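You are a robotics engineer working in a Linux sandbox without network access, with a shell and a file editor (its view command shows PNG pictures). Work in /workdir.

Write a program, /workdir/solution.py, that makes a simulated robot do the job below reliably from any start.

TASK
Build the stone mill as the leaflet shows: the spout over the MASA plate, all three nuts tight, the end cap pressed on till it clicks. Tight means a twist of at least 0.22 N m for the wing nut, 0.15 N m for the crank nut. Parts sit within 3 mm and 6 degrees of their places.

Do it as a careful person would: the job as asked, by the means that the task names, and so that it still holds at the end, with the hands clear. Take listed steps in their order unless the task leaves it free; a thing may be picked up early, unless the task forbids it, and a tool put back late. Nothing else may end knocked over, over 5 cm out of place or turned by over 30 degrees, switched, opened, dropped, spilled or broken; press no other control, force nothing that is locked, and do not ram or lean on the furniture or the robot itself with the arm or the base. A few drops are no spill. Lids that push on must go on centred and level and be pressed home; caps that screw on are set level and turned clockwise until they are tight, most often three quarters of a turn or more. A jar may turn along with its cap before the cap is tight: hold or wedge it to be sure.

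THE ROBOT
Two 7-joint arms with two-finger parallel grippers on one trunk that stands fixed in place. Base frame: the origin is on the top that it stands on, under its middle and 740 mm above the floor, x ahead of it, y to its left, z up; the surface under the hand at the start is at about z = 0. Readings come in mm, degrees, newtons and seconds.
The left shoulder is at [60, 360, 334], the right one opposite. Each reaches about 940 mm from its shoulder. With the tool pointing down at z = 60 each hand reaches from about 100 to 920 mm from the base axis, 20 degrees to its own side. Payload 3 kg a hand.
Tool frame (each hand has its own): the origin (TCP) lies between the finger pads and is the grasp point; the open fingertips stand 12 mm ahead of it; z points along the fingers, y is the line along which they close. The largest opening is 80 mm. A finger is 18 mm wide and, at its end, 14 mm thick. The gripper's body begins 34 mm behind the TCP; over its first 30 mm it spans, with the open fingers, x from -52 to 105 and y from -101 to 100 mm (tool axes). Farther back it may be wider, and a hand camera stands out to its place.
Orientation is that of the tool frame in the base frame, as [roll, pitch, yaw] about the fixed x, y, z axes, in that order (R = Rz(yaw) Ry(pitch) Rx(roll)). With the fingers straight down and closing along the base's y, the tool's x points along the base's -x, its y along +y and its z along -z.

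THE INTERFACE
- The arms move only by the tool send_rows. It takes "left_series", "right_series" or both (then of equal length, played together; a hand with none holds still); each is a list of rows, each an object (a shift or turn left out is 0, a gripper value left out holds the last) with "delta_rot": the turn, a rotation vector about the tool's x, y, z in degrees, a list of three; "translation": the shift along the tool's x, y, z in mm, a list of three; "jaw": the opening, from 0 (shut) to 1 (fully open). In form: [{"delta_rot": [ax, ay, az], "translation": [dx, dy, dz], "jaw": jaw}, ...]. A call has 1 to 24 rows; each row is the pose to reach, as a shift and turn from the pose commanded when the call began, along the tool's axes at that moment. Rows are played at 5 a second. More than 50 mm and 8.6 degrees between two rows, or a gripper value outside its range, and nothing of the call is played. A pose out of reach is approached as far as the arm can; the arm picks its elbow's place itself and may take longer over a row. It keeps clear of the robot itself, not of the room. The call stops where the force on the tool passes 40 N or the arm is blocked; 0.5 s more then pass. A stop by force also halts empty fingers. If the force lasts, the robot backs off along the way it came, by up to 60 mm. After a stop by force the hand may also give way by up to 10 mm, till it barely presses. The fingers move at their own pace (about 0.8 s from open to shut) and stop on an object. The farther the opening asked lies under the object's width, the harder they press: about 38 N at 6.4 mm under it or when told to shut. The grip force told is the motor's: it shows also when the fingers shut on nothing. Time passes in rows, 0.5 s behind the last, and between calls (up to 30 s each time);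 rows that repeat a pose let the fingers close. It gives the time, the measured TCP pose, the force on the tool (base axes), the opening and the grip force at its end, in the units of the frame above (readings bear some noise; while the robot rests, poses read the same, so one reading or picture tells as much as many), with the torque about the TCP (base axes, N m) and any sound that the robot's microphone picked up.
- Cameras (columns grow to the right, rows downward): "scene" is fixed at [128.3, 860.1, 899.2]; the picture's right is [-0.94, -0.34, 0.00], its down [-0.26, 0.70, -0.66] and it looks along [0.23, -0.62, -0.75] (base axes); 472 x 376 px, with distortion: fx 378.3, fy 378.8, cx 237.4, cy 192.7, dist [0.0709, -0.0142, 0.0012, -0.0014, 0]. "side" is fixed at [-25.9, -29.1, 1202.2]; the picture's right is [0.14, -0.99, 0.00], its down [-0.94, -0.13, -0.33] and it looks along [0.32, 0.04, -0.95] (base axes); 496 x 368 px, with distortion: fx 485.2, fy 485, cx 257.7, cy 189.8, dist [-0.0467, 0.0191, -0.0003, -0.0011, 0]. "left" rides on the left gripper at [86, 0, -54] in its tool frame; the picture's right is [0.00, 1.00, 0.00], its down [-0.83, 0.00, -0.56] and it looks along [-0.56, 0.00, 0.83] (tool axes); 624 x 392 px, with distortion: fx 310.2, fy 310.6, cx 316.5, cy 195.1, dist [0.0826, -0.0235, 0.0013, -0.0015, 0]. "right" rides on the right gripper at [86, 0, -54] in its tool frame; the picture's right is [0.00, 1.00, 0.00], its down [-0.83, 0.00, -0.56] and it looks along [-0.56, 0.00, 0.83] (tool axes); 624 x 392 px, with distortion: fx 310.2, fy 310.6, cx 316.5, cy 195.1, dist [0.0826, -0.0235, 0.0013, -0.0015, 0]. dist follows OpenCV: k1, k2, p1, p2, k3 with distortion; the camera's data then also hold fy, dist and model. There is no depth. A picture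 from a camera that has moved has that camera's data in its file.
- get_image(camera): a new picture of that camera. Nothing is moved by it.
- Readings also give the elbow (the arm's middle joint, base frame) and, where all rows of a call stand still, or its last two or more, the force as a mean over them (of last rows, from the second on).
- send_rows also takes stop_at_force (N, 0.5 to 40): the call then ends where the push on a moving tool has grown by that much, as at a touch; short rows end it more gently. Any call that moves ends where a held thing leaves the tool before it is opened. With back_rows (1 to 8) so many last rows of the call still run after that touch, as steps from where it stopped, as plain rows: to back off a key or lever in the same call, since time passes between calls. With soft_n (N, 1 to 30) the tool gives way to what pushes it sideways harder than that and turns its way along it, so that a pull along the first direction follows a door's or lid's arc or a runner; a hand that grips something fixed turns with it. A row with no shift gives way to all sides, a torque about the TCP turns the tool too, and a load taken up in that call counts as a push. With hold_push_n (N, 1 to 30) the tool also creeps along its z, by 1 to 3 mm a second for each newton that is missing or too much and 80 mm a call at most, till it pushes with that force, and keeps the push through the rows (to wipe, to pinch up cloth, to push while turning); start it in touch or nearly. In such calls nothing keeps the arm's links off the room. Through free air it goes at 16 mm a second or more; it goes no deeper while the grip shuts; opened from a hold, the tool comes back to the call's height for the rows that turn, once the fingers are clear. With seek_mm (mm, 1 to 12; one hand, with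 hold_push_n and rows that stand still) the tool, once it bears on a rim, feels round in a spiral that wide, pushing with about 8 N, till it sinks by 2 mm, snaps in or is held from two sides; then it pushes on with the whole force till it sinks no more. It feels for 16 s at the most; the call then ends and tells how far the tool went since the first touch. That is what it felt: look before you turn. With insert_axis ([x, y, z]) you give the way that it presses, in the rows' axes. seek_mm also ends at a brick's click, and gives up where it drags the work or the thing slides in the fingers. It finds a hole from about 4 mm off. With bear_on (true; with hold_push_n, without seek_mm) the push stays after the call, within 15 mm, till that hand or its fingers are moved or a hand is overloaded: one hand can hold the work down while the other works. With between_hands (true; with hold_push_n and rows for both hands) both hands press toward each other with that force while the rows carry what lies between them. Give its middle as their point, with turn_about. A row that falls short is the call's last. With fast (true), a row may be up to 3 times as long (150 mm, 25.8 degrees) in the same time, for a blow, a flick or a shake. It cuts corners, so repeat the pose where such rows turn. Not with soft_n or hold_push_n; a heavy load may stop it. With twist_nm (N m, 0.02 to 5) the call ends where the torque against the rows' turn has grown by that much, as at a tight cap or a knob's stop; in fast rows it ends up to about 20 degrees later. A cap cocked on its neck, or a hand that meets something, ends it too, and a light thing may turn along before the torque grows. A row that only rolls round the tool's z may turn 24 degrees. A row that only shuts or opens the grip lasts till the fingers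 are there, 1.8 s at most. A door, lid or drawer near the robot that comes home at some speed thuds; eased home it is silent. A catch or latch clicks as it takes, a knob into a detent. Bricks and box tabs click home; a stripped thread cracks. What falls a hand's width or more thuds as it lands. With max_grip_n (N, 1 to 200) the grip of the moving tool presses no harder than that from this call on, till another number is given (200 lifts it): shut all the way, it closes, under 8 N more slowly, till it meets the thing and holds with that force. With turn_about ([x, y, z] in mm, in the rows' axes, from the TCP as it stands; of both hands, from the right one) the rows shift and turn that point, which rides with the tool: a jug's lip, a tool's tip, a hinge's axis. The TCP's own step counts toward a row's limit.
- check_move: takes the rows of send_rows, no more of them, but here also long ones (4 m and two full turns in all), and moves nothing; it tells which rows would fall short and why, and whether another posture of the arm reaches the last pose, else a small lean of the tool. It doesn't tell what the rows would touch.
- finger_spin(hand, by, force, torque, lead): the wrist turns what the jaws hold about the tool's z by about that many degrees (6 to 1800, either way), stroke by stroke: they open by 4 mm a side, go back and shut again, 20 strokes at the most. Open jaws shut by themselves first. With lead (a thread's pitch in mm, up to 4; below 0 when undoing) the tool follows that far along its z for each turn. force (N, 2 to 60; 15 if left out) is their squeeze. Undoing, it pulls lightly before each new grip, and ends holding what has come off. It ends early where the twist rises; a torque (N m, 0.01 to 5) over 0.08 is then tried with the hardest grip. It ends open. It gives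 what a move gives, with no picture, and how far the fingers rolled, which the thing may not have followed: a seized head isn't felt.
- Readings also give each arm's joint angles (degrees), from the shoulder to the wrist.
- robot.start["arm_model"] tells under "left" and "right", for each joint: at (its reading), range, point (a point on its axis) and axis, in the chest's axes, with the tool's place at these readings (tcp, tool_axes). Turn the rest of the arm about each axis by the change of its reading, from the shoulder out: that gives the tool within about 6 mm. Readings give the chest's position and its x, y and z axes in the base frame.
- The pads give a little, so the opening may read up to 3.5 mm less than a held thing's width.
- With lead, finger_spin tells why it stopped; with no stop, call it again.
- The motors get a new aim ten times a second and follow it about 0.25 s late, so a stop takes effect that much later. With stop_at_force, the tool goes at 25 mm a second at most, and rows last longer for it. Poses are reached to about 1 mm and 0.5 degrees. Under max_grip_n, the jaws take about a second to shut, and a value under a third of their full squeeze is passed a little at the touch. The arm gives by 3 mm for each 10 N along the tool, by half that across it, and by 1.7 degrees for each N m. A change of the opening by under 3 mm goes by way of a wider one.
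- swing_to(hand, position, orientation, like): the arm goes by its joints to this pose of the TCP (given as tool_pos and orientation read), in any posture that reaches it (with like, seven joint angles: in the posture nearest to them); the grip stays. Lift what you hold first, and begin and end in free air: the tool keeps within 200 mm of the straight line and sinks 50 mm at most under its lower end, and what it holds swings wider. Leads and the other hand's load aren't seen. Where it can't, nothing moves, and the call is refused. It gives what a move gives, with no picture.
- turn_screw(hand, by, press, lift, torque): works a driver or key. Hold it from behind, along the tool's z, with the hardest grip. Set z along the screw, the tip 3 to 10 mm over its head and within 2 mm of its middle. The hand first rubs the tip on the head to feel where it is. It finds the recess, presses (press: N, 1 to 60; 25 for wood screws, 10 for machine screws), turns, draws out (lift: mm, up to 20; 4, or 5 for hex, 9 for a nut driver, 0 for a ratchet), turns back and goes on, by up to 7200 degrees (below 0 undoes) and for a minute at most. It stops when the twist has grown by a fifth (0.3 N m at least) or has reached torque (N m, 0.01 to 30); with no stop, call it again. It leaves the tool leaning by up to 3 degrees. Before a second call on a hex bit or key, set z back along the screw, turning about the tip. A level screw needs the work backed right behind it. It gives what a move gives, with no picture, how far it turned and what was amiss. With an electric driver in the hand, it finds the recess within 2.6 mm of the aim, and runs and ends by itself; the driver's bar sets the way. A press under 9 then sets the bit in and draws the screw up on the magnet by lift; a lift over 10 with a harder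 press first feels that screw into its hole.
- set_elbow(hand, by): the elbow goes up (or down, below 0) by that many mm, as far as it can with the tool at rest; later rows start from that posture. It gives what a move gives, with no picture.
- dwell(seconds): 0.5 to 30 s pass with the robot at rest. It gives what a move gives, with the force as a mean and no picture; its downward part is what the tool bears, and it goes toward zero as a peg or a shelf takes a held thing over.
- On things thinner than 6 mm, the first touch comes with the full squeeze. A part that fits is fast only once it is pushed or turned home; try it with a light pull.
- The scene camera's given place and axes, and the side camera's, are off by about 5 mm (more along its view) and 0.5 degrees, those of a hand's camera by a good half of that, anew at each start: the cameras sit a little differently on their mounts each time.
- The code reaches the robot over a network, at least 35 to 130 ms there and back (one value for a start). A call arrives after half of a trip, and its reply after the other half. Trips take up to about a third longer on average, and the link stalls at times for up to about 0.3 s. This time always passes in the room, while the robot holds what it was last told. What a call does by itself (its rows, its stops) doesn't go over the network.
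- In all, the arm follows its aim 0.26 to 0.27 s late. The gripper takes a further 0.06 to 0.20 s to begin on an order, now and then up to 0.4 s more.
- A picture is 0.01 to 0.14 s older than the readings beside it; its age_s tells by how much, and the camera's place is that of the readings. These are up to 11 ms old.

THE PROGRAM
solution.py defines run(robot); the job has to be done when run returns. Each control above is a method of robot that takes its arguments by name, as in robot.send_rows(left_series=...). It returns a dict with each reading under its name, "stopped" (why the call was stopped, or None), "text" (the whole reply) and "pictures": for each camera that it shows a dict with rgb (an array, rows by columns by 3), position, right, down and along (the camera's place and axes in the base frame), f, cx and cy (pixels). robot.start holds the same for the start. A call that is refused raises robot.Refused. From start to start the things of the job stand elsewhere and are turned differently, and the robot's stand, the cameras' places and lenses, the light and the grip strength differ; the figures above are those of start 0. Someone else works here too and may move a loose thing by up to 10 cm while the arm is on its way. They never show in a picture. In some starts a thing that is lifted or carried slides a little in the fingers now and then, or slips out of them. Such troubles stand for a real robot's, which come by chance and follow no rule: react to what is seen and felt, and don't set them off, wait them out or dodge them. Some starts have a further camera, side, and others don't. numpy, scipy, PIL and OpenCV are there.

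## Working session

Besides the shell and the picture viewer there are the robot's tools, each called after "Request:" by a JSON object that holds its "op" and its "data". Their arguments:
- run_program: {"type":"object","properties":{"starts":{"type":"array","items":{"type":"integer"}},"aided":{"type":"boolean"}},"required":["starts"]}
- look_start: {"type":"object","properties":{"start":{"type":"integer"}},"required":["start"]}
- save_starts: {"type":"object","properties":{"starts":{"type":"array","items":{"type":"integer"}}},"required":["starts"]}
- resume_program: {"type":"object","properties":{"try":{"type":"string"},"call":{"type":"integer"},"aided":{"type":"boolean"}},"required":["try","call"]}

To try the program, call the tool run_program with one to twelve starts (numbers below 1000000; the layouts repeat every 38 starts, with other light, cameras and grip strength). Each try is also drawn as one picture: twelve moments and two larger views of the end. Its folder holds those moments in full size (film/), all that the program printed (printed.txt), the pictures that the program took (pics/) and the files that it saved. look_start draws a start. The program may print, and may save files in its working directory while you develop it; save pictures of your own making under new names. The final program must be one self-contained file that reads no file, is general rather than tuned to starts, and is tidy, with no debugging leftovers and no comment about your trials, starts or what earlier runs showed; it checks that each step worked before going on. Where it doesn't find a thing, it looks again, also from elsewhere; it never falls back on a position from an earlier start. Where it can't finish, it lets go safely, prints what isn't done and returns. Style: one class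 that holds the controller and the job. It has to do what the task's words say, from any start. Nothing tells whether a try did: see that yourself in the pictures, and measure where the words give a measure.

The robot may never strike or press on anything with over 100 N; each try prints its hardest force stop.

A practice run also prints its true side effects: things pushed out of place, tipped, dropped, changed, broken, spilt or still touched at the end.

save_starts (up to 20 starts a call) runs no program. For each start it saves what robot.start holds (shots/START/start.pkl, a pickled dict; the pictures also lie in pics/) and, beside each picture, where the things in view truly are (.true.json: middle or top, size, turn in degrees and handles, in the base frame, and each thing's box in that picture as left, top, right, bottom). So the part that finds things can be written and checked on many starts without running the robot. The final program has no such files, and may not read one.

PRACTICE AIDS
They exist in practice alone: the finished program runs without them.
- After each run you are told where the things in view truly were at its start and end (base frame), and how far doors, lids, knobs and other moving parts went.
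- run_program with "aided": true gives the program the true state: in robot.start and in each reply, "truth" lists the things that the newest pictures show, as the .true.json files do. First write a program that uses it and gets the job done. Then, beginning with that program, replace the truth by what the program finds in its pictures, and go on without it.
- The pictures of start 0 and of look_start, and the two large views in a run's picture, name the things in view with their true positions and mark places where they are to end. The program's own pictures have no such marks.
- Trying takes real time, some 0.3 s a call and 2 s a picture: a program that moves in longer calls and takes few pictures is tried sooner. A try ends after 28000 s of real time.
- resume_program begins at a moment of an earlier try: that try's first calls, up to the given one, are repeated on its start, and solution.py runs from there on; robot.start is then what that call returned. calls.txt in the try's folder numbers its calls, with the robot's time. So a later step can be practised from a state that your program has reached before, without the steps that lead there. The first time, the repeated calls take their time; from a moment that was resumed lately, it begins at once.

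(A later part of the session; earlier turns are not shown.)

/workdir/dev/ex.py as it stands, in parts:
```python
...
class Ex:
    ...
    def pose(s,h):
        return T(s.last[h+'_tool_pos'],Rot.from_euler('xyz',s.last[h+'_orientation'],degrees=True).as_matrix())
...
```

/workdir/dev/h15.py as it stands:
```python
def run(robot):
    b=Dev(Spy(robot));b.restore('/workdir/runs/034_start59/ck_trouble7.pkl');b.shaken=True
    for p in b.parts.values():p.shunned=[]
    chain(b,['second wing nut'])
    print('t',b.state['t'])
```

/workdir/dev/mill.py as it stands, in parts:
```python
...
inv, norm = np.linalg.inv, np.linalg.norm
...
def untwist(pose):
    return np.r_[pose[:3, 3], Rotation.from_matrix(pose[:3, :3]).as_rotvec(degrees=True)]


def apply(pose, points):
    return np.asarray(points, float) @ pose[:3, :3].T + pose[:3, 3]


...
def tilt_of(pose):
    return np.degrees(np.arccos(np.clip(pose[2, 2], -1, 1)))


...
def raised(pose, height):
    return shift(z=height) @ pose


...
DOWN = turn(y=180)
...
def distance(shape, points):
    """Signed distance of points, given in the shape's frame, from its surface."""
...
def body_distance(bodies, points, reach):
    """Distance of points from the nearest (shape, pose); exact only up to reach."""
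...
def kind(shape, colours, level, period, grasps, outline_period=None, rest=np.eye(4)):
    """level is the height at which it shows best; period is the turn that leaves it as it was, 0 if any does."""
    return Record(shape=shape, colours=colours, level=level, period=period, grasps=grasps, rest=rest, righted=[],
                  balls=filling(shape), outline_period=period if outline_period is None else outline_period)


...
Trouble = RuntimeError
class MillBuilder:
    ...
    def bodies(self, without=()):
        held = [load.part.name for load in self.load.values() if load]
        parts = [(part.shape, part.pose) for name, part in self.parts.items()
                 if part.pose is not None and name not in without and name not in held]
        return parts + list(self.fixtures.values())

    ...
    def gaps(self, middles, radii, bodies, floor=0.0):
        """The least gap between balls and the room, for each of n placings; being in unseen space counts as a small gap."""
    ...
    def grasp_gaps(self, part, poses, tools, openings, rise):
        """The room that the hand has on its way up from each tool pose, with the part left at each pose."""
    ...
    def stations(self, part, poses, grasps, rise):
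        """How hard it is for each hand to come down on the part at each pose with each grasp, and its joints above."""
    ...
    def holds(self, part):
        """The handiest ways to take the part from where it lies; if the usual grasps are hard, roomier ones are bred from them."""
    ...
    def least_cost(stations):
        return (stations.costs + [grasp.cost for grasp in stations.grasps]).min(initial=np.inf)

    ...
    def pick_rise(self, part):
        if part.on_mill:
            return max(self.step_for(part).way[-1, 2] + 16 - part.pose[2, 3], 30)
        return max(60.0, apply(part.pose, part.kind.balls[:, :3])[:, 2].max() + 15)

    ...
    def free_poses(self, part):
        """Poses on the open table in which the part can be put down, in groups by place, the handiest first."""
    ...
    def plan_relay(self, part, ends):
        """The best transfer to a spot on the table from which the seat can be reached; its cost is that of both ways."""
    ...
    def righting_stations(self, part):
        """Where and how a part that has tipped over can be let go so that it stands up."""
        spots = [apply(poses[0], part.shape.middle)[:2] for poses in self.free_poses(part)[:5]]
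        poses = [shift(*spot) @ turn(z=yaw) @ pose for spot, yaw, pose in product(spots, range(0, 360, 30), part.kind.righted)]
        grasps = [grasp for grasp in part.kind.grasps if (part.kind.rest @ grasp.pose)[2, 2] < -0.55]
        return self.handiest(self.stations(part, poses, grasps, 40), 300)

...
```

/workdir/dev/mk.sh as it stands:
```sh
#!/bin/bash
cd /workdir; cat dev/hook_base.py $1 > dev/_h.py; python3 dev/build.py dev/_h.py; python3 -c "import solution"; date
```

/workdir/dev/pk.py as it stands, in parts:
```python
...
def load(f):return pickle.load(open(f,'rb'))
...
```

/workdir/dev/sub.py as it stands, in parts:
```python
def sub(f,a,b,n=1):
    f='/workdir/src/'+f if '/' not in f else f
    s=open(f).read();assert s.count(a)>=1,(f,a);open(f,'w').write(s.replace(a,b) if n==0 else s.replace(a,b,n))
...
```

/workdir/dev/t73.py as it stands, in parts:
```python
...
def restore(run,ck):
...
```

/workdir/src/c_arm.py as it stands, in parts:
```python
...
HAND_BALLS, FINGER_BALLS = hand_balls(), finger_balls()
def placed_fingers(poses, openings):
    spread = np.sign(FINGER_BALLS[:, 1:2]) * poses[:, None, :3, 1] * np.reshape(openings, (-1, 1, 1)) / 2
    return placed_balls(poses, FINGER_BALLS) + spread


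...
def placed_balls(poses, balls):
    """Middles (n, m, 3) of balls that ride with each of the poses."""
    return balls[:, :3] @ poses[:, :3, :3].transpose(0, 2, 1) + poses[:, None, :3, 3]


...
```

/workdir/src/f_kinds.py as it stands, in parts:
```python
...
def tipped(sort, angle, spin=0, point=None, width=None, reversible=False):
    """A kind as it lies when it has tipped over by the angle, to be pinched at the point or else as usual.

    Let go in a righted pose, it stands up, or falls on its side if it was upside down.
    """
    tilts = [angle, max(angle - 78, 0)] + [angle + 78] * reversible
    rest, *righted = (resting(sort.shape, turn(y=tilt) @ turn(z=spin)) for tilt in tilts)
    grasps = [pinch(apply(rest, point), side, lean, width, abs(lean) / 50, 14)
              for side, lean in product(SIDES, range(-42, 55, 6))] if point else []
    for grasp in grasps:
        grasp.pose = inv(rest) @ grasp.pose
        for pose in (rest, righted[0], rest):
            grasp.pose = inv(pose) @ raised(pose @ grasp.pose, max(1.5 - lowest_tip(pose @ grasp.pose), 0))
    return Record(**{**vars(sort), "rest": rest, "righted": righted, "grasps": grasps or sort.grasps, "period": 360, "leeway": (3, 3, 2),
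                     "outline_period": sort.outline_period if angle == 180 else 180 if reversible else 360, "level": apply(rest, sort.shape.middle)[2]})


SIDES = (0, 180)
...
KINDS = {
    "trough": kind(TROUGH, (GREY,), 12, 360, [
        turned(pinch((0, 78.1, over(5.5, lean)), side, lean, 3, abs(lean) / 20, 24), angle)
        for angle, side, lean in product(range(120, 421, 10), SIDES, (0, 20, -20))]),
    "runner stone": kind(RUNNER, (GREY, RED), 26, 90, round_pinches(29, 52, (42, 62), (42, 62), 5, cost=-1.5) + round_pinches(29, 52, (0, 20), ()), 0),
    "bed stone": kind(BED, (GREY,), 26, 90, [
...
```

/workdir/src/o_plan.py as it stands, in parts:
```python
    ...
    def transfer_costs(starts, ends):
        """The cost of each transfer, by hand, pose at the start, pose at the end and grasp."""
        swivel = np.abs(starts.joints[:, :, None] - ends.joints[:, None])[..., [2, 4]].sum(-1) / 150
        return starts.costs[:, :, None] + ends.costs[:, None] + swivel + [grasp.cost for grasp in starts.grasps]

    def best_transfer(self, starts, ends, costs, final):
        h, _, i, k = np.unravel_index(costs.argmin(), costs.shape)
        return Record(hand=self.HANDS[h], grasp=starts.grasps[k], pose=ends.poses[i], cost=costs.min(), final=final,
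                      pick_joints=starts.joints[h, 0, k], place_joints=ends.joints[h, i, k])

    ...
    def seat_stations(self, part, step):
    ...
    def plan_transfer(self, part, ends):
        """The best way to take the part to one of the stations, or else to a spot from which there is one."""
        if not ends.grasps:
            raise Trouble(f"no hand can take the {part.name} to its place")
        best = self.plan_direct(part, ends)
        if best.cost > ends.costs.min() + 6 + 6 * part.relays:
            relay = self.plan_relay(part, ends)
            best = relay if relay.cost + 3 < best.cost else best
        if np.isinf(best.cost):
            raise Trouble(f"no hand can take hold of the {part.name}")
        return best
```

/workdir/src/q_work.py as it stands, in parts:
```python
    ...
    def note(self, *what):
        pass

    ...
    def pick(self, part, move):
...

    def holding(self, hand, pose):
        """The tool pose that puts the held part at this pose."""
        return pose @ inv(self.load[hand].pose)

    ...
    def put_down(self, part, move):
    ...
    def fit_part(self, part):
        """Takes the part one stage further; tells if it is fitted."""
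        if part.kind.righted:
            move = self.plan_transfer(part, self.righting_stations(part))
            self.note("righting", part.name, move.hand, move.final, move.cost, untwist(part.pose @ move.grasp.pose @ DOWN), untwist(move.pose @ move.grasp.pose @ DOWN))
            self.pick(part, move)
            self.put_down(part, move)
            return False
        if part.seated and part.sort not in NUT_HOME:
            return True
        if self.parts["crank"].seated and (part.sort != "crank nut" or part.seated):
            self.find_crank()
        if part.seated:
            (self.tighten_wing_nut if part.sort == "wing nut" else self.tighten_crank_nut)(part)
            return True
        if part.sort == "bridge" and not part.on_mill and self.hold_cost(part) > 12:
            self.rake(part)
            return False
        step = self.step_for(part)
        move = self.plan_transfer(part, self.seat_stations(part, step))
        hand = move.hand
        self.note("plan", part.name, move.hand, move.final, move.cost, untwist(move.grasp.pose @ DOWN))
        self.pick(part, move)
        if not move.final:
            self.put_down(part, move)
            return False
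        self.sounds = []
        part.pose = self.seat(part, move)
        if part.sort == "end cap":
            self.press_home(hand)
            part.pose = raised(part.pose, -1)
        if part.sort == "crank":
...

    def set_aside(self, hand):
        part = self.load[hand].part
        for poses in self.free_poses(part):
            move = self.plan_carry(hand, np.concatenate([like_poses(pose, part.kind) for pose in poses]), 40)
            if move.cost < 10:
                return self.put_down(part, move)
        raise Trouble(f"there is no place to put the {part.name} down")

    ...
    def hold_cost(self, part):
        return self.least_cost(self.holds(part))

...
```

Request:
{"op": "resume_program", "data": {"try": "034_start59", "call": 594}}

```text
start 59: the program ran to its end; ended at 1153 s after 9 calls; force stops 0; side effects: none; picture: runs/035_start59/film.png
truly, at the start (base frame, mm): masa trough middle [279.0, 289.0, 12.0], turned -92.0 degrees; bed stone middle [595.0, 393.0, 15.0], turned -153.0 degrees; mill spindle middle [239.0, 44.0, 6.0], turned 95.0 degrees; runner stone middle [516.0, -290.0, 22.0], turned -90.0 degrees; feed worm middle [587.0, -480.0, 25.0], turned 16.0 degrees; corn hopper middle [313.0, -354.0, 27.0], turned -69.0 degrees; mill bridge middle [582.0, -391.0, 6.0], turned -177.0 degrees; bearing bush middle [288.0, -224.0, 11.0], turned 10.0 degrees; mill crank middle [147.0, 101.0, 37.0], turned 78.0 degrees; crank grip middle [446.0, 360.0, 28.0], turned 90.0 degrees; wing nut middle [482.0, 269.0, 11.0], turned -49.0 degrees; wing nut middle [396.0, 140.0, 11.0], turned 173.0 degrees; crank nut middle [125.0, -151.0, 8.0], turned -110.0 degrees; end cap middle [555.0, 285.0, 8.0],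 turned 42.0 degrees; stone mill leaflet middle [607.0, -5.0, 133.0], turned -85.0 degrees; narrow divider middle [415.0, -526.0, 48.0], turned 0.0 degrees
truly, at the end (base frame, mm): masa trough middle [370.0, -21.0, 30.0], turned -90.0 degrees; bed stone middle [385.0, -19.0, 37.0], turned -90.0 degrees; mill spindle middle [385.0, -20.0, 99.0], turned 6.0 degrees; runner stone middle [385.0, -20.0, 74.0], turned 6.0 degrees; feed worm middle [385.0, -20.0, 91.0], turned -83.0 degrees; corn hopper middle [384.0, -20.0, 107.0], turned -21.0 degrees; mill bridge middle [384.0, -19.0, 146.0], turned -90.0 degrees; bearing bush middle [385.0, -19.0, 151.0], turned 36.0 degrees; mill crank middle [147.0, 101.0, 37.0], turned 78.0 degrees; crank grip middle [446.0, 360.0, 28.0], turned 90.0 degrees; wing nut middle [385.0, 92.0, 162.0], turned -100.0 degrees; wing nut middle [498.0, 261.0, 11.0], turned -146.0 degrees; crank nut middle [125.0, -151.0, 8.0], turned -110.0 degrees; end cap middle [555.0, 285.0, 8.0], turned 42.0 degrees; stone mill leaflet middle [607.0, -5.0, 133.0], turned -85.0 degrees
1153s no hand can take hold of the second wing nut
1153s no hand can take hold of the second wing nut
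1153s no hand can take hold of the second wing nut
1153s no hand can take hold of the second wing nut
FAILED second wing nut no hand can take hold of the second wing nut
t 1152.6
```

```bash
cd /workdir; export OMP_NUM_THREADS=1 OPENBLAS_NUM_THREADS=1; cut -c1-250 runs/035_start59/log.txt; cd dev; cat > t78.py <<'EOF'
from t73 import *
b=restore('035_start59','trouble1');p=b.parts['second wing nut']
print(p.pose,tilt_of(p.kind.rest),p.on_mill)
ends=b.righting_stations(p);print(len(ends.grasps),ends.costs.min())
for g in ends.grasps:
    T=p.pose@g.pose
    print(untwist(T@DOWN),b.grasp_gaps(p,p.pose[None],T[None],np.array([g.opening]),60))
st=b.stations(p,[p.pose],ends.grasps,b.pick_rise(p));print(st.costs)
EOF
python3 t78.py
```

```text
PART second wing nut
  #595 1143.5 send_ l n1 [0. 0. 0.][0. 0. 0.]  -> [453.7, 216.8, 116.2] [-178.8, 4.3, -158.1] F[-0.6, 0.3, 0.0] M[0.0, -0.01, 0.0] o30.0 g0.0  
  #596 1145.4 swing l like[  8.6  -2.3  -1.3 144.1  21.1  52.2  44.5] q[ 13.1  -2.3  -5.7 144.1  20.9  52.1  44.8] -> [465.0, 267.5, 184.9] [178.3, -20.3, -127.3] F[-0.4, -0.4, 0.2] M[-0.04, 0.01, -0.03] o30.0 g0.1  
  #597 1146.5 swing l like[  3.7  -4.6  -1.6 139.3  32.6  66.7  43.2] q[ 10.8  -4.8  -8.6 139.5  32.2  66.2  43.9] -> [467.8, 260.7, 236.7] [179.9, -34.1, -119.7] F[0.5, 0.0, 0.9] M[0.02, 0.0, 0.04] o30.0 g0.1  
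  #598 look left second wing nut-look_from_above
  #599 1149.1 swing l like[ 10.1  12.    1.3 132.9   4.1  53.1   8.5] q[ 10.4  12.    1.1 132.9   4.2  53.    8.4] -> [504.3, 260.3, 135.6] [-180.0, -18.2, 179.9] F[-0.3, -0.6, -0.4] M[-0.02, 0.0, 0.01] o30.0 g0.1  
  #600 look left second wing nut-look_from_above
  #601 1151.0 swing l like[ 13.4   7.    0.1 146.1 -13.6  31.4  44.1] q[ 16.7   7.1  -3.1 146.2 -13.   31.1  43.9] -> [489.2, 264.4, 119.0] [172.1, 0.7, -161.3] F[-0.4, 0.0, 0.2] M[0.01, 0.01, 0.0] o30.0 g0.0  
  #602 1152.6 swing l like[ 15.6   3.3  -0.6 156.1 -27.   15.3  70.8] q[ 20.5   3.4  -5.2 156.1 -26.   15.3  70.2] -> [458.8, 238.3, 115.0] [179.9, 9.7, -149.9] F[-0.2, -0.6, -0.9] M[-0.04, 0.01, -0.03] o30.0 g0.0  
  #603 look left second wing nut-look_from_above
    attitude [(np.float64(0.08), 0), (np.float64(0.07), 97), (np.float64(0.1), 51), (np.float64(0.32), 180)]
INSPECT second wing nut True 0.35 (array([497.4, 259.8]), np.float64(-146.4))
CHECKPOINT trouble1 603
    TROUBLE no hand can take hold of the second wing nut
CHECKPOINT trouble2 603
    TROUBLE no hand can take hold of the second wing nut
CHECKPOINT trouble3 603
    TROUBLE no hand can take hold of the second wing nut
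CHECKPOINT trouble4 603
    TROUBLE no hand can take hold of the second wing nut
FAILED second wing nut RuntimeError('no hand can take hold of the second wing nut') 
[[ -0.83  -0.55  -0.   497.38]
 [ -0.55   0.83   0.   259.83]
 [ -0.     0.    -1.    21.  ]
 [  0.     0.     0.     1.  ]] 180.0 False
7 0.1620045167139734
[ 497.38  259.83   16.69  -38.08  -11.5  -142.11] [-2.44]
[ 497.38  259.83   16.74  -52.98  -16.   -138.  ] [-10.11]
[ 497.38  259.83   16.79  -45.56  -13.76 -140.23] [-0.78]
[497.38 259.83  16.51 -14.07  46.58  31.59] [-7.43]
[497.38 259.83  16.13 -15.82  52.4   31.05] [-8.71]
[ 497.38  259.83   16.42  -30.53   -9.22 -143.65] [-6.91]
[497.38 259.83  16.74 -12.31  40.77  32.07] [-0.33]
[[[inf inf inf inf inf inf inf]]

 [[inf inf inf inf inf inf inf]]]
```

```bash
cd /workdir; export OMP_NUM_THREADS=1 OPENBLAS_NUM_THREADS=1; grep -n "FINGER_BALLS =" -B2 -A8 src/c_arm.py; grep -n "def placed_fingers" -A8 src/c_arm.py; cd dev; cat >> t78.py <<'EOF'
for g in ends.grasps:
    T=p.pose@g.pose
    for h in (0,15,30):
        f=placed_fingers(raised(T,h)[None],np.array([g.opening]))
        print(h,(f[...,2]-FINGER_BALLS[:,3]).min(),(body_distance([(p.shape,p.pose)],f,10)-FINGER_BALLS[:,3]).min(),b.gaps(f,FINGER_BALLS[:,3],b.bodies([p.name]),-50),b.gaps(placed_balls(raised(T,h)[None],HAND_BALLS),HAND_BALLS[:,3],b.bodies([p.name])+b.guards),b.gaps(placed_balls(raised(T,h)[None],HAND_BALLS),HAND_BALLS[:,3],[]))
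for n,q in b.parts.items():print(n,q.pose[:3,3])
EOF
python3 t78.py | tail -36
```

```text
29-TIP = 12.0
30-READY = (-15.0, 0.0, 115.0, 0.0, 80.0)
31:HAND_BALLS, FINGER_BALLS = hand_balls(), finger_balls()
32-
33-
34-def placed_fingers(poses, openings):
35-    spread = np.sign(FINGER_BALLS[:, 1:2]) * poses[:, None, :3, 1] * np.reshape(openings, (-1, 1, 1)) / 2
36-    return placed_balls(poses, FINGER_BALLS) + spread
37-
38-
39-def make_arm(model, chest):
34:def placed_fingers(poses, openings):
35-    spread = np.sign(FINGER_BALLS[:, 1:2]) * poses[:, None, :3, 1] * np.reshape(openings, (-1, 1, 1)) / 2
36-    return placed_balls(poses, FINGER_BALLS) + spread
37-
38-
39-def make_arm(model, chest):
40-    """The arm's chain and balls round its links, from the robot's own description."""
41-    points = apply(chest, model["point"])
42-    axes = unit(np.array(model["axis"]) @ chest[:3, :3].T)
 [[inf inf inf inf inf inf inf]]]
0 2.89409995098071 6.296082192128866 [22.31] [3.01] [12.09]
15 17.89409995098071 6.067720577234736 [26.21] [-2.44] [27.09]
30 32.89409995098071 994.5 [26.48] [-8.13] [40.]
0 3.0328500159315173 6.380859820415308 [21.27] [-10.11] [-10.11]
15 18.032850015931515 6.110362511083316 [27.47] [4.89] [4.89]
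30 33.032850015931515 994.5 [28.12] [3.73] [19.89]
0 2.9864304700070345 6.326981163458248 [21.78] [1.01] [1.01]
15 17.986430470007033 6.0492717295133644 [27.25] [5.33] [16.01]
30 32.98643047000703 994.5 [27.25] [-0.78] [31.01]
0 3.032850006495078 6.343817502393582 [20.17] [-7.43] [8.37]
15 18.032850006495075 6.239253396147506 [26.76] [7.57] [23.37]
30 33.032850006495075 994.5 [29.] [7.95] [38.37]
0 2.986430441801115 6.243858002908782 [18.76] [-8.71] [1.14]
15 17.98643044180111 6.428979992708225 [25.77] [0.34] [16.14]
30 32.98643044180111 994.5 [29.52] [12.15] [31.14]
0 2.756870051340387 6.2892835374749705 [22.85] [-6.91] [23.01]
15 17.756870051340385 6.160955772707654 [25.2] [-11.14] [38.01]
30 32.75687005134039 994.5 [25.83] [-14.75] [40.]
0 3.0328500159315173 6.380859820415308 [21.27] [-0.33] [15.47]
15 18.032850015931515 6.110362511083316 [27.47] [9.83] [30.47]
30 33.032850015931515 994.5 [28.12] [3.73] [40.]
trough [385.03 -19.71  18.64]
bed stone [384.42 -19.41  22.6 ]
spindle [385.01 -19.46   4.  ]
runner stone [384.78 -19.85  51.1 ]
feed worm [384.99 -19.48  66.14]
hopper [384.79 -20.86  80.34]
bridge [384.51 -19.46 139.95]
bush [384.6  -18.85 139.98]
first wing nut [385.69  93.45 151.42]
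second wing nut [497.38 259.83  21.  ]
crank [138.27  63.06   0.  ]
crank nut [ 124.29 -151.34    0.  ]
grip [444.81 359.1    0.  ]
end cap [554.17 283.59  -0.  ]
```

```bash
cd /workdir/dev; export OMP_NUM_THREADS=1 OPENBLAS_NUM_THREADS=1; cat > t78.py <<'EOF'
from t73 import *
b=restore('035_start59','trouble1');p=b.parts['second wing nut']
ends=b.righting_stations(p);print(len(ends.grasps),ends.costs.min())
st=b.holds(p);print(len(st.grasps),b.least_cost(st))
for g in p.kind.grasps:
    T=p.pose@g.pose
    print(untwist(T@DOWN),b.grasp_gaps(p,p.pose[None],T[None],np.array([g.opening]),60))
m=b.plan_relay(p,ends);print(m.cost)
for poses in b.free_poses(p):
    s=b.stations(p,poses,ends.grasps,60);print(poses[0][:3,3],len(poses),s.costs.min())
EOF
python3 t78.py
```

```text
7 0.1620045167139734
0 inf
[497.38 259.83  16.74  12.31 -40.77  32.07] [-10.11]
[497.38 259.83  16.79  10.55 -34.95  32.48] [-8.26]
[497.38 259.83  16.69   8.8  -29.13  32.83] [-10.5]
[497.38 259.83  16.42   7.04 -23.3   33.11] [-13.32]
[497.38 259.83  15.99   5.28 -17.48  33.33] [-16.68]
[497.38 259.83  15.41   3.52 -11.65  33.48] [-20.56]
[497.38 259.83  15.     1.76  -5.83  33.57] [-20.74]
[497.38 259.83  15.     0.     0.    33.61] [-20.58]
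[497.38 259.83  15.    -1.76   5.83  33.57] [-25.42]
[497.38 259.83  15.41  -3.52  11.65  33.48] [-21.28]
[497.38 259.83  15.99  -5.28  17.48  33.33] [-15.84]
[497.38 259.83  16.42  -7.04  23.3   33.11] [-6.91]
[497.38 259.83  16.69  -8.8   29.13  32.83] [-2.44]
[497.38 259.83  16.79 -10.55  34.95  32.48] [-0.78]
[497.38 259.83  16.74 -12.31  40.77  32.07] [-0.33]
[497.38 259.83  16.51 -14.07  46.58  31.59] [-7.43]
[497.38 259.83  16.13 -15.82  52.4   31.05] [-8.71]
[ 497.38  259.83   16.74  -52.98  -16.   -138.  ] [-10.11]
[ 497.38  259.83   16.79  -45.56  -13.76 -140.23] [-0.78]
[ 497.38  259.83   16.69  -38.08  -11.5  -142.11] [-2.44]
[ 497.38  259.83   16.42  -30.53   -9.22 -143.65] [-6.91]
[ 497.38  259.83   15.99  -22.94   -6.93 -144.85] [-15.84]
[ 497.38  259.83   15.41  -15.31   -4.62 -145.71] [-21.28]
[ 497.38  259.83   15.     -7.66   -2.31 -146.22] [-25.42]
[ 497.38  259.83   15.     -0.      0.   -146.39] [-20.58]
[ 497.38  259.83   15.      7.66    2.31 -146.22] [-20.74]
[ 497.38  259.83   15.41   15.31    4.62 -145.71] [-20.56]
[ 497.38  259.83   15.99   22.94    6.93 -144.85] [-16.68]
[ 497.38  259.83   16.42   30.53    9.22 -143.65] [-13.32]
[ 497.38  259.83   16.69   38.08   11.5  -142.11] [-10.5]
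[ 497.38  259.83   16.79   45.56   13.76 -140.23] [-8.26]
[ 497.38  259.83   16.74   52.98   16.   -138.  ] [-6.73]
[ 497.38  259.83   16.51   60.3    18.21 -135.44] [-6.6]
[ 497.38  259.83   16.13   67.53   20.39 -132.54] [-6.38]
inf
[410.   205.54  20.7 ] 6 0.2302746926789503
[360.   280.54  20.7 ] 6 0.17871340965014829
[310.   205.54  20.7 ] 6 0.45043492313459915
[460.   280.54  20.7 ] 6 0.9798374633062787
[360.   380.54  20.7 ] 6 1.0995754744271522
[285.   330.54  20.7 ] 6 0.7508839950507192
[235.   255.54  20.7 ] 6 1.847608366049072
[535.   380.54  20.7 ] 6 0.10952418558415952
[ 410.   -244.46   20.7 ] 6 0.1297527048653374
[ 310.   -244.46   20.7 ] 6 1.7949354176971422
```

```bash
cd /workdir; grep -h TROUBLE runs/03[0-4]_*/log.txt | sed 's/.*TROUBLE //' | sort | uniq -c | sort -rn; grep -l "no hand can take hold" runs/0[23]*/log.txt; sed -n 1,120p src/m_motion.py
```

```text
      7 the second wing nut is not where it was
      4 the spindle slipped out of the fingers
      4 the second wing nut is nowhere to be seen
      4 the crank nut would not go down
      4 the crank nut would not get tight
      4 matmul: Input operand 1 has a mismatch in its core dimension 0, with gufunc signature (n?,k),(k,m?)->(n?,m?) (size 0 is different from 4)
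      3 the spindle is not where it was
      2 the second wing nut slipped out of the fingers
      2 the runner stone has slid too far in the fingers
      2 the first wing nut slipped out of the fingers
      2 the fingers missed the second wing nut
      2 the end cap slipped out of the fingers
      2 the crank nut went past its seat
      2 the crank nut slipped out of the fingers
      2 the bush is nowhere to be seen
      2 the bridge slipped out of the fingers
      2 the bridge is not where it was
      1 there is no free way for the right arm
      1 the trough slipped out of the fingers
      1 the trough has slid too far in the fingers
      1 the right arm fell short of its aim
      1 the left arm was stopped on its way: stopped (left hand): the force on the tool passed its limit at 45 N (the readings are from after the stop); the commanded pose is now the measured one
      1 the left arm was stopped on its way: stopped (left hand): the force on the tool passed its limit at 40 N (the readings are from after the stop); the commanded pose is now the measured one
      1 the left arm fell short of its aim
      1 the grip would not go down
      1 the first wing nut is not where it was
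      1 the fingers missed the first wing nut
      1 the crank slipped out of the fingers
      1 the bush slipped out of the fingers
      1 the bush is not where it was
      1 the bed stone is not where it was
runs/035_start59/log.txt


# ---------------------------------------------------------------- the controller and the job

Trouble = RuntimeError


class MillBuilder:
    HANDS = ("left", "right")

    def __init__(self, robot):
        self.robot = robot
        self.state = dict(robot.start)
        chest = shift(*self.state["chest position"])
        chest[:3, :3] = Rotation.from_matrix(np.array(self.state["chest axes"]).T).as_matrix()
        self.arms = {hand: make_arm(self.state["arm_model"][hand], chest) for hand in self.HANDS}
        self.stand = [(POLE, np.eye(4))] + [(PEDESTAL, shift(*arm.shoulder[:2])) for arm in self.arms.values()]
        self.guards = [(PEDESTAL_GUARD, pose) for _, pose in self.stand[1:]]
        self.mount = {hand: np.eye(4) for hand in self.HANDS}
        self.bias = {hand: np.eye(4) for hand in self.HANDS}
        self.aim = {hand: self.reading(hand) for hand in self.HANDS}
        self.load = {hand: None for hand in self.HANDS}
        self.sounds, self.shaken = [], False
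        self.troubles = (Trouble, ValueError, robot.Refused)
        self.random = np.random.default_rng(0)
        self.parts = {name: self.new_part(name) for name in ORDER}
        self.fixtures, self.unseen, self.clutter, self.wall, self.base = {}, [], None, 670.0, None

    # ------------------------------------------------------------ readings and single moves

    def call(self, control, **arguments):
        reply = getattr(self.robot, control)(**arguments)
        self.state.update(reply)
        self.sounds += [line for line in reply["text"].splitlines() if line.startswith("heard")]
        return reply

    def tool(self, hand):
        """The tool's pose, as the hand's camera last bore it out."""
        return self.bias[hand] @ self.reading(hand)

    def reading(self, hand):
        pose = shift(*self.state[hand + "_tool_pos"])
        pose[:3, :3] = Rotation.from_euler("xyz", self.state[hand + "_orientation"], degrees=True).as_matrix()
        return pose

    def joints(self, hand):
        return np.array(self.state[hand + "_joint angles"], float)

    def opening(self, hand):
        return float(self.state[hand + "_opening"])

    def gripping(self, hand):
        return self.opening(hand) > 1 and self.state[hand + "_grip_force"] > 3

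    def other(self, hand):
        return self.HANDS[hand == "left"]

    def look(self, hand):
        view = make_view(self.robot.get_image(camera=hand)["pictures"][hand], self.opening(hand))
        view.hand, view.reading = hand, self.reading(hand)
        view.camera = view.told @ self.mount[hand]
        self.bias[hand] = view.tool @ inv(view.reading)
        return view

    def play(self, hand, steps, opening=None, **options):
        """Plays poses given from the commanded pose; returns why the robot stopped, if it did."""
        rows = [dict(translation=six[:3].tolist(), delta_rot=six[3:].tolist()) for six in map(untwist, steps)]
        if opening is not None:
            for row, jaw in zip(rows, np.broadcast_to(opening, len(rows))):
                row["jaw"] = float(np.clip(jaw / 80, 0, 1))
        stopped = self.call("send_rows", **{hand + "_series": rows}, **options)["stopped"]
        self.expect(hand, None if stopped else self.aim[hand] @ steps[-1])
        return stopped

    def expect(self, hand, aim):
        """Keeps track of the commanded pose, which the arm reaches only to a millimetre or so."""
        held = aim is not None and norm(untwist(inv(aim) @ self.reading(hand))) < 5
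        self.aim[hand] = aim if held else self.reading(hand)

    def follow(self, hand, poses, opening=None, **options):
        """Moves through tool poses, one to a row; returns why the robot stopped, if it did."""
        for first in range(0, len(poses), 24):
            some = np.array(poses[first:first + 24])
            stopped = self.play(hand, inv(self.commanded(hand)) @ some, opening, **options)
            self.check_load(hand)
            if stopped:
                return stopped
            if norm(untwist(inv(self.tool(hand)) @ some[-1])) > 9 + 0.3 * norm(self.state[hand + "_force"]):
                raise Trouble(f"the {hand} arm fell short of its aim")
        return None

    def commanded(self, hand):
        return self.bias[hand] @ self.aim[hand]

    def glide(self, hand, *legs, **options):
        """Moves straight from pose to pose; each leg is a pose and the mm to go in a row."""
        poses = [self.commanded(hand)]
        for goal, pace in legs:
            start, way = poses[-1], untwist(inv(poses[-1]) @ goal)
            count = int(np.ceil(max(norm(way[:3]) / pace, norm(way[3:]) / 6, 1)))
            poses += [start @ twist(way * k / count) for k in range(1, count + 1)]
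        return self.follow(hand, poses[1:], **options)

    def bear_down(self, hand, poses, push, **options):
        """Plays the level part of the poses while the tool sinks or bears down with a steady push."""
        start, poses = self.aim[hand], inv(self.bias[hand]) @ np.array(poses)
        poses[:, 2, 3] = start[2, 3]
        stopped = self.play(hand, inv(start) @ poses, hold_push_n=push, insert_axis=(-start[2, :3]).tolist(), **options)
        self.expect(hand, None if stopped else raised(poses[-1], self.reading(hand)[2, 3] - start[2, 3]))
        self.check_load(hand)
        return stopped

    def check_load(self, hand):
        load = self.load[hand]
        if load:
            load.part.trail = load.part.trail[-1:] + [apply(self.carried(hand), load.part.shape.middle)]
            if self.opening(hand) < max(load.opening - 6, load.opening / 3):
                load.part.pose, self.load[hand] = None, None
                raise Trouble(f"the {load.part.name} slipped out of the fingers")
```

```bash
cd /workdir; sed -n 120,358p src/m_motion.py
```

```text
    def set_jaws(self, hand, opening, **options):
        return self.play(hand, [np.eye(4)], opening, **options)

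    # ------------------------------------------------------------ room to move

    def bodies(self, without=()):
        held = [load.part.name for load in self.load.values() if load]
        parts = [(part.shape, part.pose) for name, part in self.parts.items()
                 if part.pose is not None and name not in without and name not in held]
        return parts + list(self.fixtures.values())

    @contextmanager
    def avoiding(self, shape, pose):
        """Keeps the arms out of a space in which something unseen may stand."""
        self.unseen = [(shape, pose)]
        try:
            yield
        finally:
            self.unseen = []

    def gaps(self, middles, radii, bodies, floor=0.0):
        """The least gap between balls and the room, for each of n placings; being in unseen space counts as a small gap."""
        x, y, z = np.moveaxis(middles, -1, 0)
        gap = np.minimum(body_distance(bodies, middles, radii + 40), np.minimum(self.wall - x, z - floor))
        for ahead, aside, height in NEIGHBOURS if self.base is not None else ():
            gap = np.minimum(gap, np.max([self.base[0, 3] + ahead - x, aside - np.abs(y - self.base[1, 3]), z - height], 0))
        if self.clutter:
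            cells = np.moveaxis(middles - self.clutter.corner, -1, 0) / self.clutter.cell
            gap = np.minimum(gap, ndimage.map_coordinates(self.clutter.distances, cells, order=1, cval=1e3))
        doubt = body_distance(self.unseen, middles, radii + 40) - radii
        return np.minimum(np.minimum(gap - radii, np.maximum(doubt, 7.6 + doubt / 20)).min(-1), 40)

    def hand_gaps(self, poses, openings):
        bodies = self.bodies() + self.stand
        return np.minimum(self.gaps(placed_balls(poses, HAND_BALLS), HAND_BALLS[:, 3], bodies + self.guards),
                          self.gaps(placed_fingers(poses, openings), FINGER_BALLS[:, 3], bodies))

    def robot_balls(self, hand, joints):
        arm = self.arms[hand]
        middles = np.concatenate([link_balls(arm, joints), placed_balls(tool_poses(arm, joints), HAND_HULL)], 1)
        return middles, np.r_[arm.balls[:, 3], HAND_HULL[:, 3]], np.r_[arm.ball_link, [6] * len(HAND_HULL)]

    def arm_gaps(self, hand, joints, partner=True):
        """The least gap between the arm's links and the room, its own trunk and the other arm."""
        middles, radii, links = self.robot_balls(hand, joints)
        moving, far, trunk = (links > 1) & (links < 6), links > 3, links == 1
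        gap = self.gaps(middles[:, moving], radii[moving], self.bodies() + self.stand)
        gap = np.minimum(gap, (body_distance(self.stand[:1], middles[:, trunk], radii[trunk] + 40) - radii[trunk]).min(1))
        gap = np.minimum(gap, ball_gaps(middles[:, far], radii[far], middles[:, trunk], radii[trunk]) + 4)
        apart = norm(middles[..., :2] - self.arms[self.other(hand)].shoulder[:2], axis=2) - radii
        gap = np.minimum(gap, np.where((links < 6) | (middles[..., 2] > 215), apart - KEEP_OFF, 40).min(1))
        if partner:
            others, other_radii, _ = self.robot_balls(self.other(hand), self.joints(self.other(hand))[None])
            gap = np.minimum(gap, ball_gaps(middles, radii, others, other_radii) - 10)
        return gap

    def travel_gaps(self, hand, joints):
        poses = tool_poses(self.arms[hand], joints)
        gap = np.minimum(self.arm_gaps(hand, joints), self.hand_gaps(poses, self.opening(hand)))
        load = self.load[hand]
        if load:
            balls = load.part.kind.balls
            middles = placed_balls(poses @ load.pose, balls)
            others, radii, _ = self.robot_balls(self.other(hand), self.joints(self.other(hand))[None])
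            gap = np.minimum(gap, self.gaps(middles, balls[:, 3], self.bodies() + self.stand))
            gap = np.minimum(gap, ball_gaps(middles, balls[:, 3], others, radii))
        return gap

    def postures(self, hand, chains, partner=False):
        """The best joints for each chain of poses (n, k, 4, 4) that the arm can follow, and their costs."""
        arm, count = self.arms[hand], len(chains)
        seeds = posture_seeds(arm, chains[:, 0])
        owner = np.repeat(np.arange(count), seeds.shape[1])
        joints, reached = solve_joints(arm, chains[owner, 0], seeds.reshape(-1, 7), comfort=0.5)
        owner, joints = owner[reached], joints[reached]
        first, cost = joints, np.zeros(len(owner))
        for k in range(chains.shape[1]):
            if not len(owner):
                break
            moved, reached = solve_joints(arm, chains[owner, k], joints, rounds=6 * (k > 0))
            gap = self.arm_gaps(hand, moved, partner)
            cost = np.maximum(cost, posture_cost(arm, moved) + (np.maximum(30 - gap, 0) / 20) ** 2)
            good = reached & (gap > 8) & (joint_room(arm, moved).min(1) > 3) & (np.abs(moved - joints).max(1) < 50)
            owner, joints, first, cost = owner[good], moved[good], first[good], cost[good]
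        cost = cost + np.abs(first - self.joints(hand)).sum(1) / 2000 + np.maximum(-arm.side * chains[owner, 0, 1, 3] - 80, 0) / 100
        best, costs = np.zeros((count, 7)), np.full(count, np.inf)
        for k in np.argsort(-cost):
            best[owner[k]], costs[owner[k]] = first[k], cost[k]
        return best, costs

    def passable(self, hand, ends, end_gaps, margin):
        """Whether the straight way between two postures keeps the margin, or near an end at least that end's room."""
        way = np.linspace(*ends, int(np.abs(ends[1] - ends[0]).max() / 2) + 3)[1:-1]
        needed = np.minimum((np.array(end_gaps) - 2 + 0.8 * np.abs(way[:, None] - ends).max(2)).min(1), margin)
        return all((self.travel_gaps(hand, way[k::4]) > needed[k::4]).all() for k in (2, 0, 1, 3) if k < len(way))

    def retreat(self, hand, joints, margin, height):
        """Postures that lead in small steps from a tight place to where there is room, and up to the height."""
        arm, way, step = self.arms[hand], [joints], np.zeros(7)
        least = self.travel_gaps(hand, joints[None])[0]
        lacks = [max(margin + 4 - least, 0) + max(height - tool_poses(arm, joints)[0, 2, 3], 0) / 8]
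        while lacks[-1] > 0 and len(way) < min(40, np.argmin(lacks) + 12):
            lift = solve_joints(arm, raised(tool_poses(arm, way[-1]), 14), way[-1][None], 6, 0.1)[0][0] - way[-1]
            steps = np.repeat([lift, step, 0 * step], 20, 0) + self.random.normal(size=(60, 7)) * np.tile(np.arange(20), 3)[:, None] / 7
            steps *= 5 / np.maximum(np.abs(steps).max(1, keepdims=True), 5)
            tries = np.clip(way[-1] + steps, np.minimum(arm.easy[0], joints), np.maximum(arm.easy[1], joints))
            gaps = self.travel_gaps(hand, tries)
            heights = np.minimum(tool_poses(arm, tries)[:, 2, 3], height + 300)
            needed = min(least, margin + 4) - 1
            ranks = np.r_[np.argsort(100 * (gaps < needed) - np.minimum(gaps, margin + 6) - heights / 8)[:8], 0]
            passing = np.linspace(way[-1], tries[ranks], 5)[1:].reshape(-1, 7)
            best = ranks[np.argmax(np.minimum(self.travel_gaps(hand, passing).reshape(4, -1).min(0), needed - 1))]
            step = tries[best] - way[-1]
            way.append(tries[best])
            lacks.append(max(margin + 4 - gaps[best], 0) + max(height - heights[best], 0) / 8)
        return way[:np.argmin(lacks) + 1]

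    def connect(self, hand, ends, margin, rounds):
        """The shortest waypoints between two roomy postures in a growing net of further ones, or None."""
        arm, nodes, checked, fresh, lifted = self.arms[hand], list(ends), {}, [], ends
        margin = min(margin, self.travel_gaps(hand, ends).min() - 3)

        def passable(i, j):
            if (i, j) not in checked:
                checked[i, j] = checked[j, i] = self.passable(hand, np.array([nodes[i], nodes[j]]), (40, 40), margin)
            return checked[i, j]

        for height in (70, 150, 240):
            lifted = solve_joints(arm, raised(tool_poses(arm, ends), height), lifted, comfort=0.3)[0]
            fresh += list(lifted)
        bearings = -arm.side * np.degrees(np.arctan2(*(tool_poses(arm, ends)[:, :2, 3] - arm.shoulder[:2]).T[::-1]))
        fresh += [np.r_[bearing, READY, spin] for bearing in (*bearings, 0) for spin in ends[:, 6]]
        for _ in range(rounds):
            fresh = np.clip(fresh, *arm.easy)
            nodes += list(fresh[self.travel_gaps(hand, fresh) > margin + 2])
            lengths = norm((np.array(nodes)[:, None] - nodes) * (1, 1, 1, 1, 0.6, 0.6, 0.3), axis=2) ** 1.1 + 15
            for _ in range(80):
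                for pair in (pair for pair, good in checked.items() if not good):
                    lengths[pair] = 0
                way, before = [0], dijkstra(lengths, indices=1, return_predecessors=True)[1]
                while before[way[-1]] >= 0:
                    way.append(before[way[-1]])
                if len(way) == 1:
                    break
                if all(passable(i, j) for i, j in zip(way, way[1:])):
                    return [nodes[k] for k in way]
            pairs = np.array(nodes)[self.random.integers(len(nodes), size=(2, 40))]
            fresh = between_points(*pairs, self.random.uniform(0, 0.5, (40, 1))) + self.random.normal(0, 15, (40, 7))
        return None

    def plan_path(self, hand, goal):
        """Joint waypoints from here to the goal that keep clear of everything, or None."""
        ends = np.array([self.joints(hand), goal])
        if self.passable(hand, ends, self.travel_gaps(hand, ends), 28):
            return [goal]
        for margin, height, rounds in ((28, 0, 1), (28, 280, 2), (20, 380, 3), (14, 330, 5)):
            head, tail = (self.retreat(hand, end, margin, height) for end in ends)
            middle = self.connect(hand, np.array([head[-1], tail[-1]]), margin, rounds)
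            if middle:
                break
        else:
            return None
        nodes = np.array(head[:-1] + middle + tail[-2::-1])
        gaps, way = self.travel_gaps(hand, nodes), [0]
        while way[-1] < len(nodes) - 1:
            pairs = ([way[-1], k] for k in range(len(nodes) - 1, way[-1] + 1, -1))
            way.append(next((pair[1] for pair in pairs if self.passable(hand, nodes[pair], gaps[pair], margin)), way[-1] + 1))
        return list(nodes[way[1:]])

    def swing(self, hand, goal):
        """Goes straight to these joints, in legs so plain that the robot takes that very way; tells if it got there."""
        way = np.linspace(self.joints(hand), goal, int(np.abs(goal - self.joints(hand)).max() / 3) + 2)
        poses = tool_poses(self.arms[hand], way)
        places, at = poses[:, :3, 3], 0
        while at < len(way) - 1:
            end = at + 1
            for k in range(at + 2, len(way)):
                leg = places[at:k + 1]
                if (k - at > (12 if leg[:, 2].min() < 300 else 30) or leg[:, 2].min() < min(leg[0, 2], leg[-1, 2]) - 20
                        or norm(leg - np.linspace(leg[0], leg[-1], len(leg)), axis=1).max() > 90):
                    break
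                end = k
            angles = Rotation.from_matrix(poses[end, :3, :3]).as_euler("xyz", degrees=True)
            try:
                stopped = self.call("swing_to", hand=hand, position=places[end].tolist(), orientation=angles.tolist(),
                                    like=way[end].tolist())["stopped"]
                self.expect(hand, None if stopped else poses[end])
            except self.robot.Refused:
                end = min(end, at + 8)
                fine = tool_poses(self.arms[hand], np.linspace(way[at], way[end], 3 * (end - at) + 1))
                stopped = self.play(hand, inv(fine[0]) @ fine[1:])
            self.check_load(hand)
            if stopped:
                raise Trouble(f"the {hand} arm was stopped on its way: {stopped}")
            if norm(np.subtract(*link_balls(self.arms[hand], np.array([self.joints(hand), way[end]]))), axis=1).max() > 30:
                return False
            at = end
        return True

    def travel(self, hand, goal):
        """Takes the arm to these joints, first sending the other arm away unless it holds something."""
        if not (self.load[self.other(hand)] or self.gripping(self.other(hand))):
            self.park(self.other(hand))
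        pose = tool_poses(self.arms[hand], goal)[0]
        for _ in range(5):
            path = self.plan_path(hand, goal)
            if path is None:
                break
            if all(self.swing(hand, joints) for joints in path) or norm(untwist(inv(self.reading(hand)) @ pose)) < 3:
                return
        raise Trouble(f"there is no free way for the {hand} arm")

    def parked(self, hand):
        return np.abs(self.joints(hand)[:6] - np.r_[-65, READY]).max() < 12

    def park(self, hand):
        """Folds the arm away to its own side."""
        goal = np.r_[-65, READY, np.clip(self.joints(hand)[6], -120, 30)]
        if not self.parked(hand):
            all(self.swing(hand, joints) for joints in self.plan_path(hand, goal) or ())

    def reach(self, hands, choices, costs):
        """Takes the best suited of the hands to the best of several tool poses; returns that hand, if any gets there."""
        choices, ways = np.array(choices), []
        for hand in hands:
            room = self.hand_gaps(choices, self.opening(hand))
            fits = np.flatnonzero(room > 10)
            if len(fits):
                joints, effort = self.postures(hand, choices[fits, None])
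                effort += costs[fits] + (40 - room[fits]) / 20 + np.abs(joints - self.joints(hand)).max(1) / 100
                effort += 0.7 * self.parked(hand) + np.maximum(-self.arms[hand].side * choices[fits, 1, 3], 0) / 150
                ways.append((effort.min(), hand, joints[effort.argmin()]))
        for effort, hand, joints in sorted(ways, key=lambda way: way[0]):
            if np.isfinite(effort):
                with suppress(Trouble):
                    self.travel(hand, joints)
                    return hand
        return None
```

```bash
cd /workdir; export OMP_NUM_THREADS=1 OPENBLAS_NUM_THREADS=1; cat > /tmp/e2.py <<'EOF'
import sys; sys.path.insert(0,'dev')
from sub import *
sub('f_kinds.py','''"period": 360, "leeway": (3, 3, 2),
                     "outline_period": sort.outline_period if angle == 180 else 180 if reversible else 360, "level": apply(rest, sort.shape.middle)[2]})
''','''"period": 360,
                     "leeway": sort.leeway if angle == 180 else (3, 3, 2), "level": apply(rest, sort.shape.middle)[2],
                     "outline_period": sort.outline_period if angle == 180 else 180 if reversible else 360})
''')
sub('o_plan.py','''        if np.isinf(best.cost):
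            raise Trouble(f"no hand can take hold of the {part.name}")
        return best
''','''        return best

    def worst_neighbour(self, part):
        """The loose part without which this one would be the easiest to take, or else the nearest; None if there is none near."""
        ranks, middle = [], apply(part.pose, part.shape.middle)
        for other in self.parts.values():
            if other is not part and other.pose is not None and not (other.seated or other.on_mill):
                pose, other.pose = other.pose, None
                away = distance(other.shape, apply(inv(pose), [middle]))[0]
                ranks += [(self.hold_cost(part), away, other)] if away < 150 else []
                other.pose = pose
        return min(ranks, key=lambda rank: rank[:2])[2] if ranks else None
''')
sub('q_work.py','''            move = self.plan_transfer(part, self.righting_stations(part))
            self.note("righting", part.name, move.hand, move.final, move.cost, untwist(part.pose @ move.grasp.pose @ DOWN), untwist(move.pose @ move.grasp.pose @ DOWN))
            self.pick(part, move)
            self.put_down(part, move)
''','''            self.put_down(part, self.take(part, self.righting_stations(part)))
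''')
sub('q_work.py','''        move = self.plan_transfer(part, self.seat_stations(part, step))
        hand = move.hand
        self.note("plan", part.name, move.hand, move.final, move.cost, untwist(move.grasp.pose @ DOWN))
        self.pick(part, move)
''','''        move = self.take(part, self.seat_stations(part, step))
        hand = move.hand
''')
sub('q_work.py','''    def holding(self, hand, pose):''','''    def take(self, part, ends):
        """Picks the part up as suits the stations best, and returns the plan; if it is hemmed in, a neighbour is moved away."""
        move = self.plan_transfer(part, ends)
        if np.isinf(move.cost):
            self.clear_round(part)
            raise Trouble(f"no hand can take hold of the {part.name}")
        self.note("plan", part.name, move.hand, move.final, move.cost, untwist(move.grasp.pose @ DOWN))
        self.pick(part, move)
        return move

    def clear_round(self, part):
        other = self.worst_neighbour(part)
        holds = other and self.holds(other)
        if holds and holds.grasps:
            move = self.best_transfer(holds, holds, self.transfer_costs(holds, holds), False)
            self.note("clearing", other.name, move.cost)
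            self.pick(other, move)
            self.set_aside(move.hand, apply(part.pose, part.shape.middle))

    def holding(self, hand, pose):''')
sub('q_work.py','''    def set_aside(self, hand):
        part = self.load[hand].part
        for poses in self.free_poses(part):
''','''    def set_aside(self, hand, away_from=(0, 0, 0)):
        part = self.load[hand].part
        for poses in (poses for poses in self.free_poses(part) if norm(poses[0, :3, 3] - away_from) > 170):
''')
EOF
python3 /tmp/e2.py; dev/mk.sh dev/h15.py; python3 dev/undef.py; cd dev; cat > t78.py <<'EOF'
from t73 import *
import time
b=restore('035_start59','trouble1');p=b.parts['second wing nut'];p.kind=KINDS['wing nut'].tipped[2]
t=time.time();print(b.hold_cost(p));o=b.worst_neighbour(p);print(o.name,time.time()-t)
EOF
python3 t78.py
```

```text
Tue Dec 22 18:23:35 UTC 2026
unknown attrs {'shape'}
2.6985041996066843
grip 31.51683282852173
```

Request:
{"op": "resume_program", "data": {"try": "034_start59", "call": 594}}

```text
start 59: the program ran to its end; ended at 1458 s after 161 calls; force stops 0; side effects: none; picture: runs/036_start59/film.png
truly, at the start (base frame, mm): masa trough middle [279.0, 289.0, 12.0], turned -92.0 degrees; bed stone middle [595.0, 393.0, 15.0], turned -153.0 degrees; mill spindle middle [239.0, 44.0, 6.0], turned 95.0 degrees; runner stone middle [516.0, -290.0, 22.0], turned -90.0 degrees; feed worm middle [587.0, -480.0, 25.0], turned 16.0 degrees; corn hopper middle [313.0, -354.0, 27.0], turned -69.0 degrees; mill bridge middle [582.0, -391.0, 6.0], turned -177.0 degrees; bearing bush middle [288.0, -224.0, 11.0], turned 10.0 degrees; mill crank middle [147.0, 101.0, 37.0], turned 78.0 degrees; crank grip middle [446.0, 360.0, 28.0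], turned 90.0 degrees; wing nut middle [482.0, 269.0, 11.0], turned -49.0 degrees; wing nut middle [396.0, 140.0, 11.0], turned 173.0 degrees; crank nut middle [125.0, -151.0, 8.0], turned -110.0 degrees; end cap middle [555.0, 285.0, 8.0], turned 42.0 degrees; stone mill leaflet middle [607.0, -5.0, 133.0], turned -85.0 degrees; narrow divider middle [415.0, -526.0, 48.0], turned 0.0 degrees
truly, at the end (base frame, mm): masa trough middle [370.0, -21.0, 30.0], turned -90.0 degrees; bed stone middle [385.0, -19.0, 37.0], turned -90.0 degrees; mill spindle middle [385.0, -20.0, 99.0], turned 6.0 degrees; runner stone middle [385.0, -20.0, 74.0], turned 6.0 degrees; feed worm middle [385.0, -20.0, 91.0], turned -83.0 degrees; corn hopper middle [384.0, -20.0, 107.0], turned -21.0 degrees; mill bridge middle [384.0, -19.0, 146.0], turned -90.0 degrees; bearing bush middle [385.0, -19.0, 151.0], turned 36.0 degrees; mill crank middle [147.0, 101.0, 37.0], turned 78.0 degrees; crank grip middle [446.0, 360.0, 28.0], turned 90.0 degrees; wing nut middle [385.0, 92.0, 162.0], turned -100.0 degrees; wing nut middle [385.0, -132.0, 162.0], turned -24.0 degrees; crank nut middle [125.0, -151.0, 8.0], turned -110.0 degrees; end cap middle [555.0, 285.0, 8.0], turned 42.0 degrees; stone mill leaflet middle [607.0, -5.0, 133.0], turned -85.0 degrees; narrow divider middle [415.0, -526.0, 48.0], turned 0.0 degrees
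1285s the second wing nut slipped out of the fingers
t 1458.0
```

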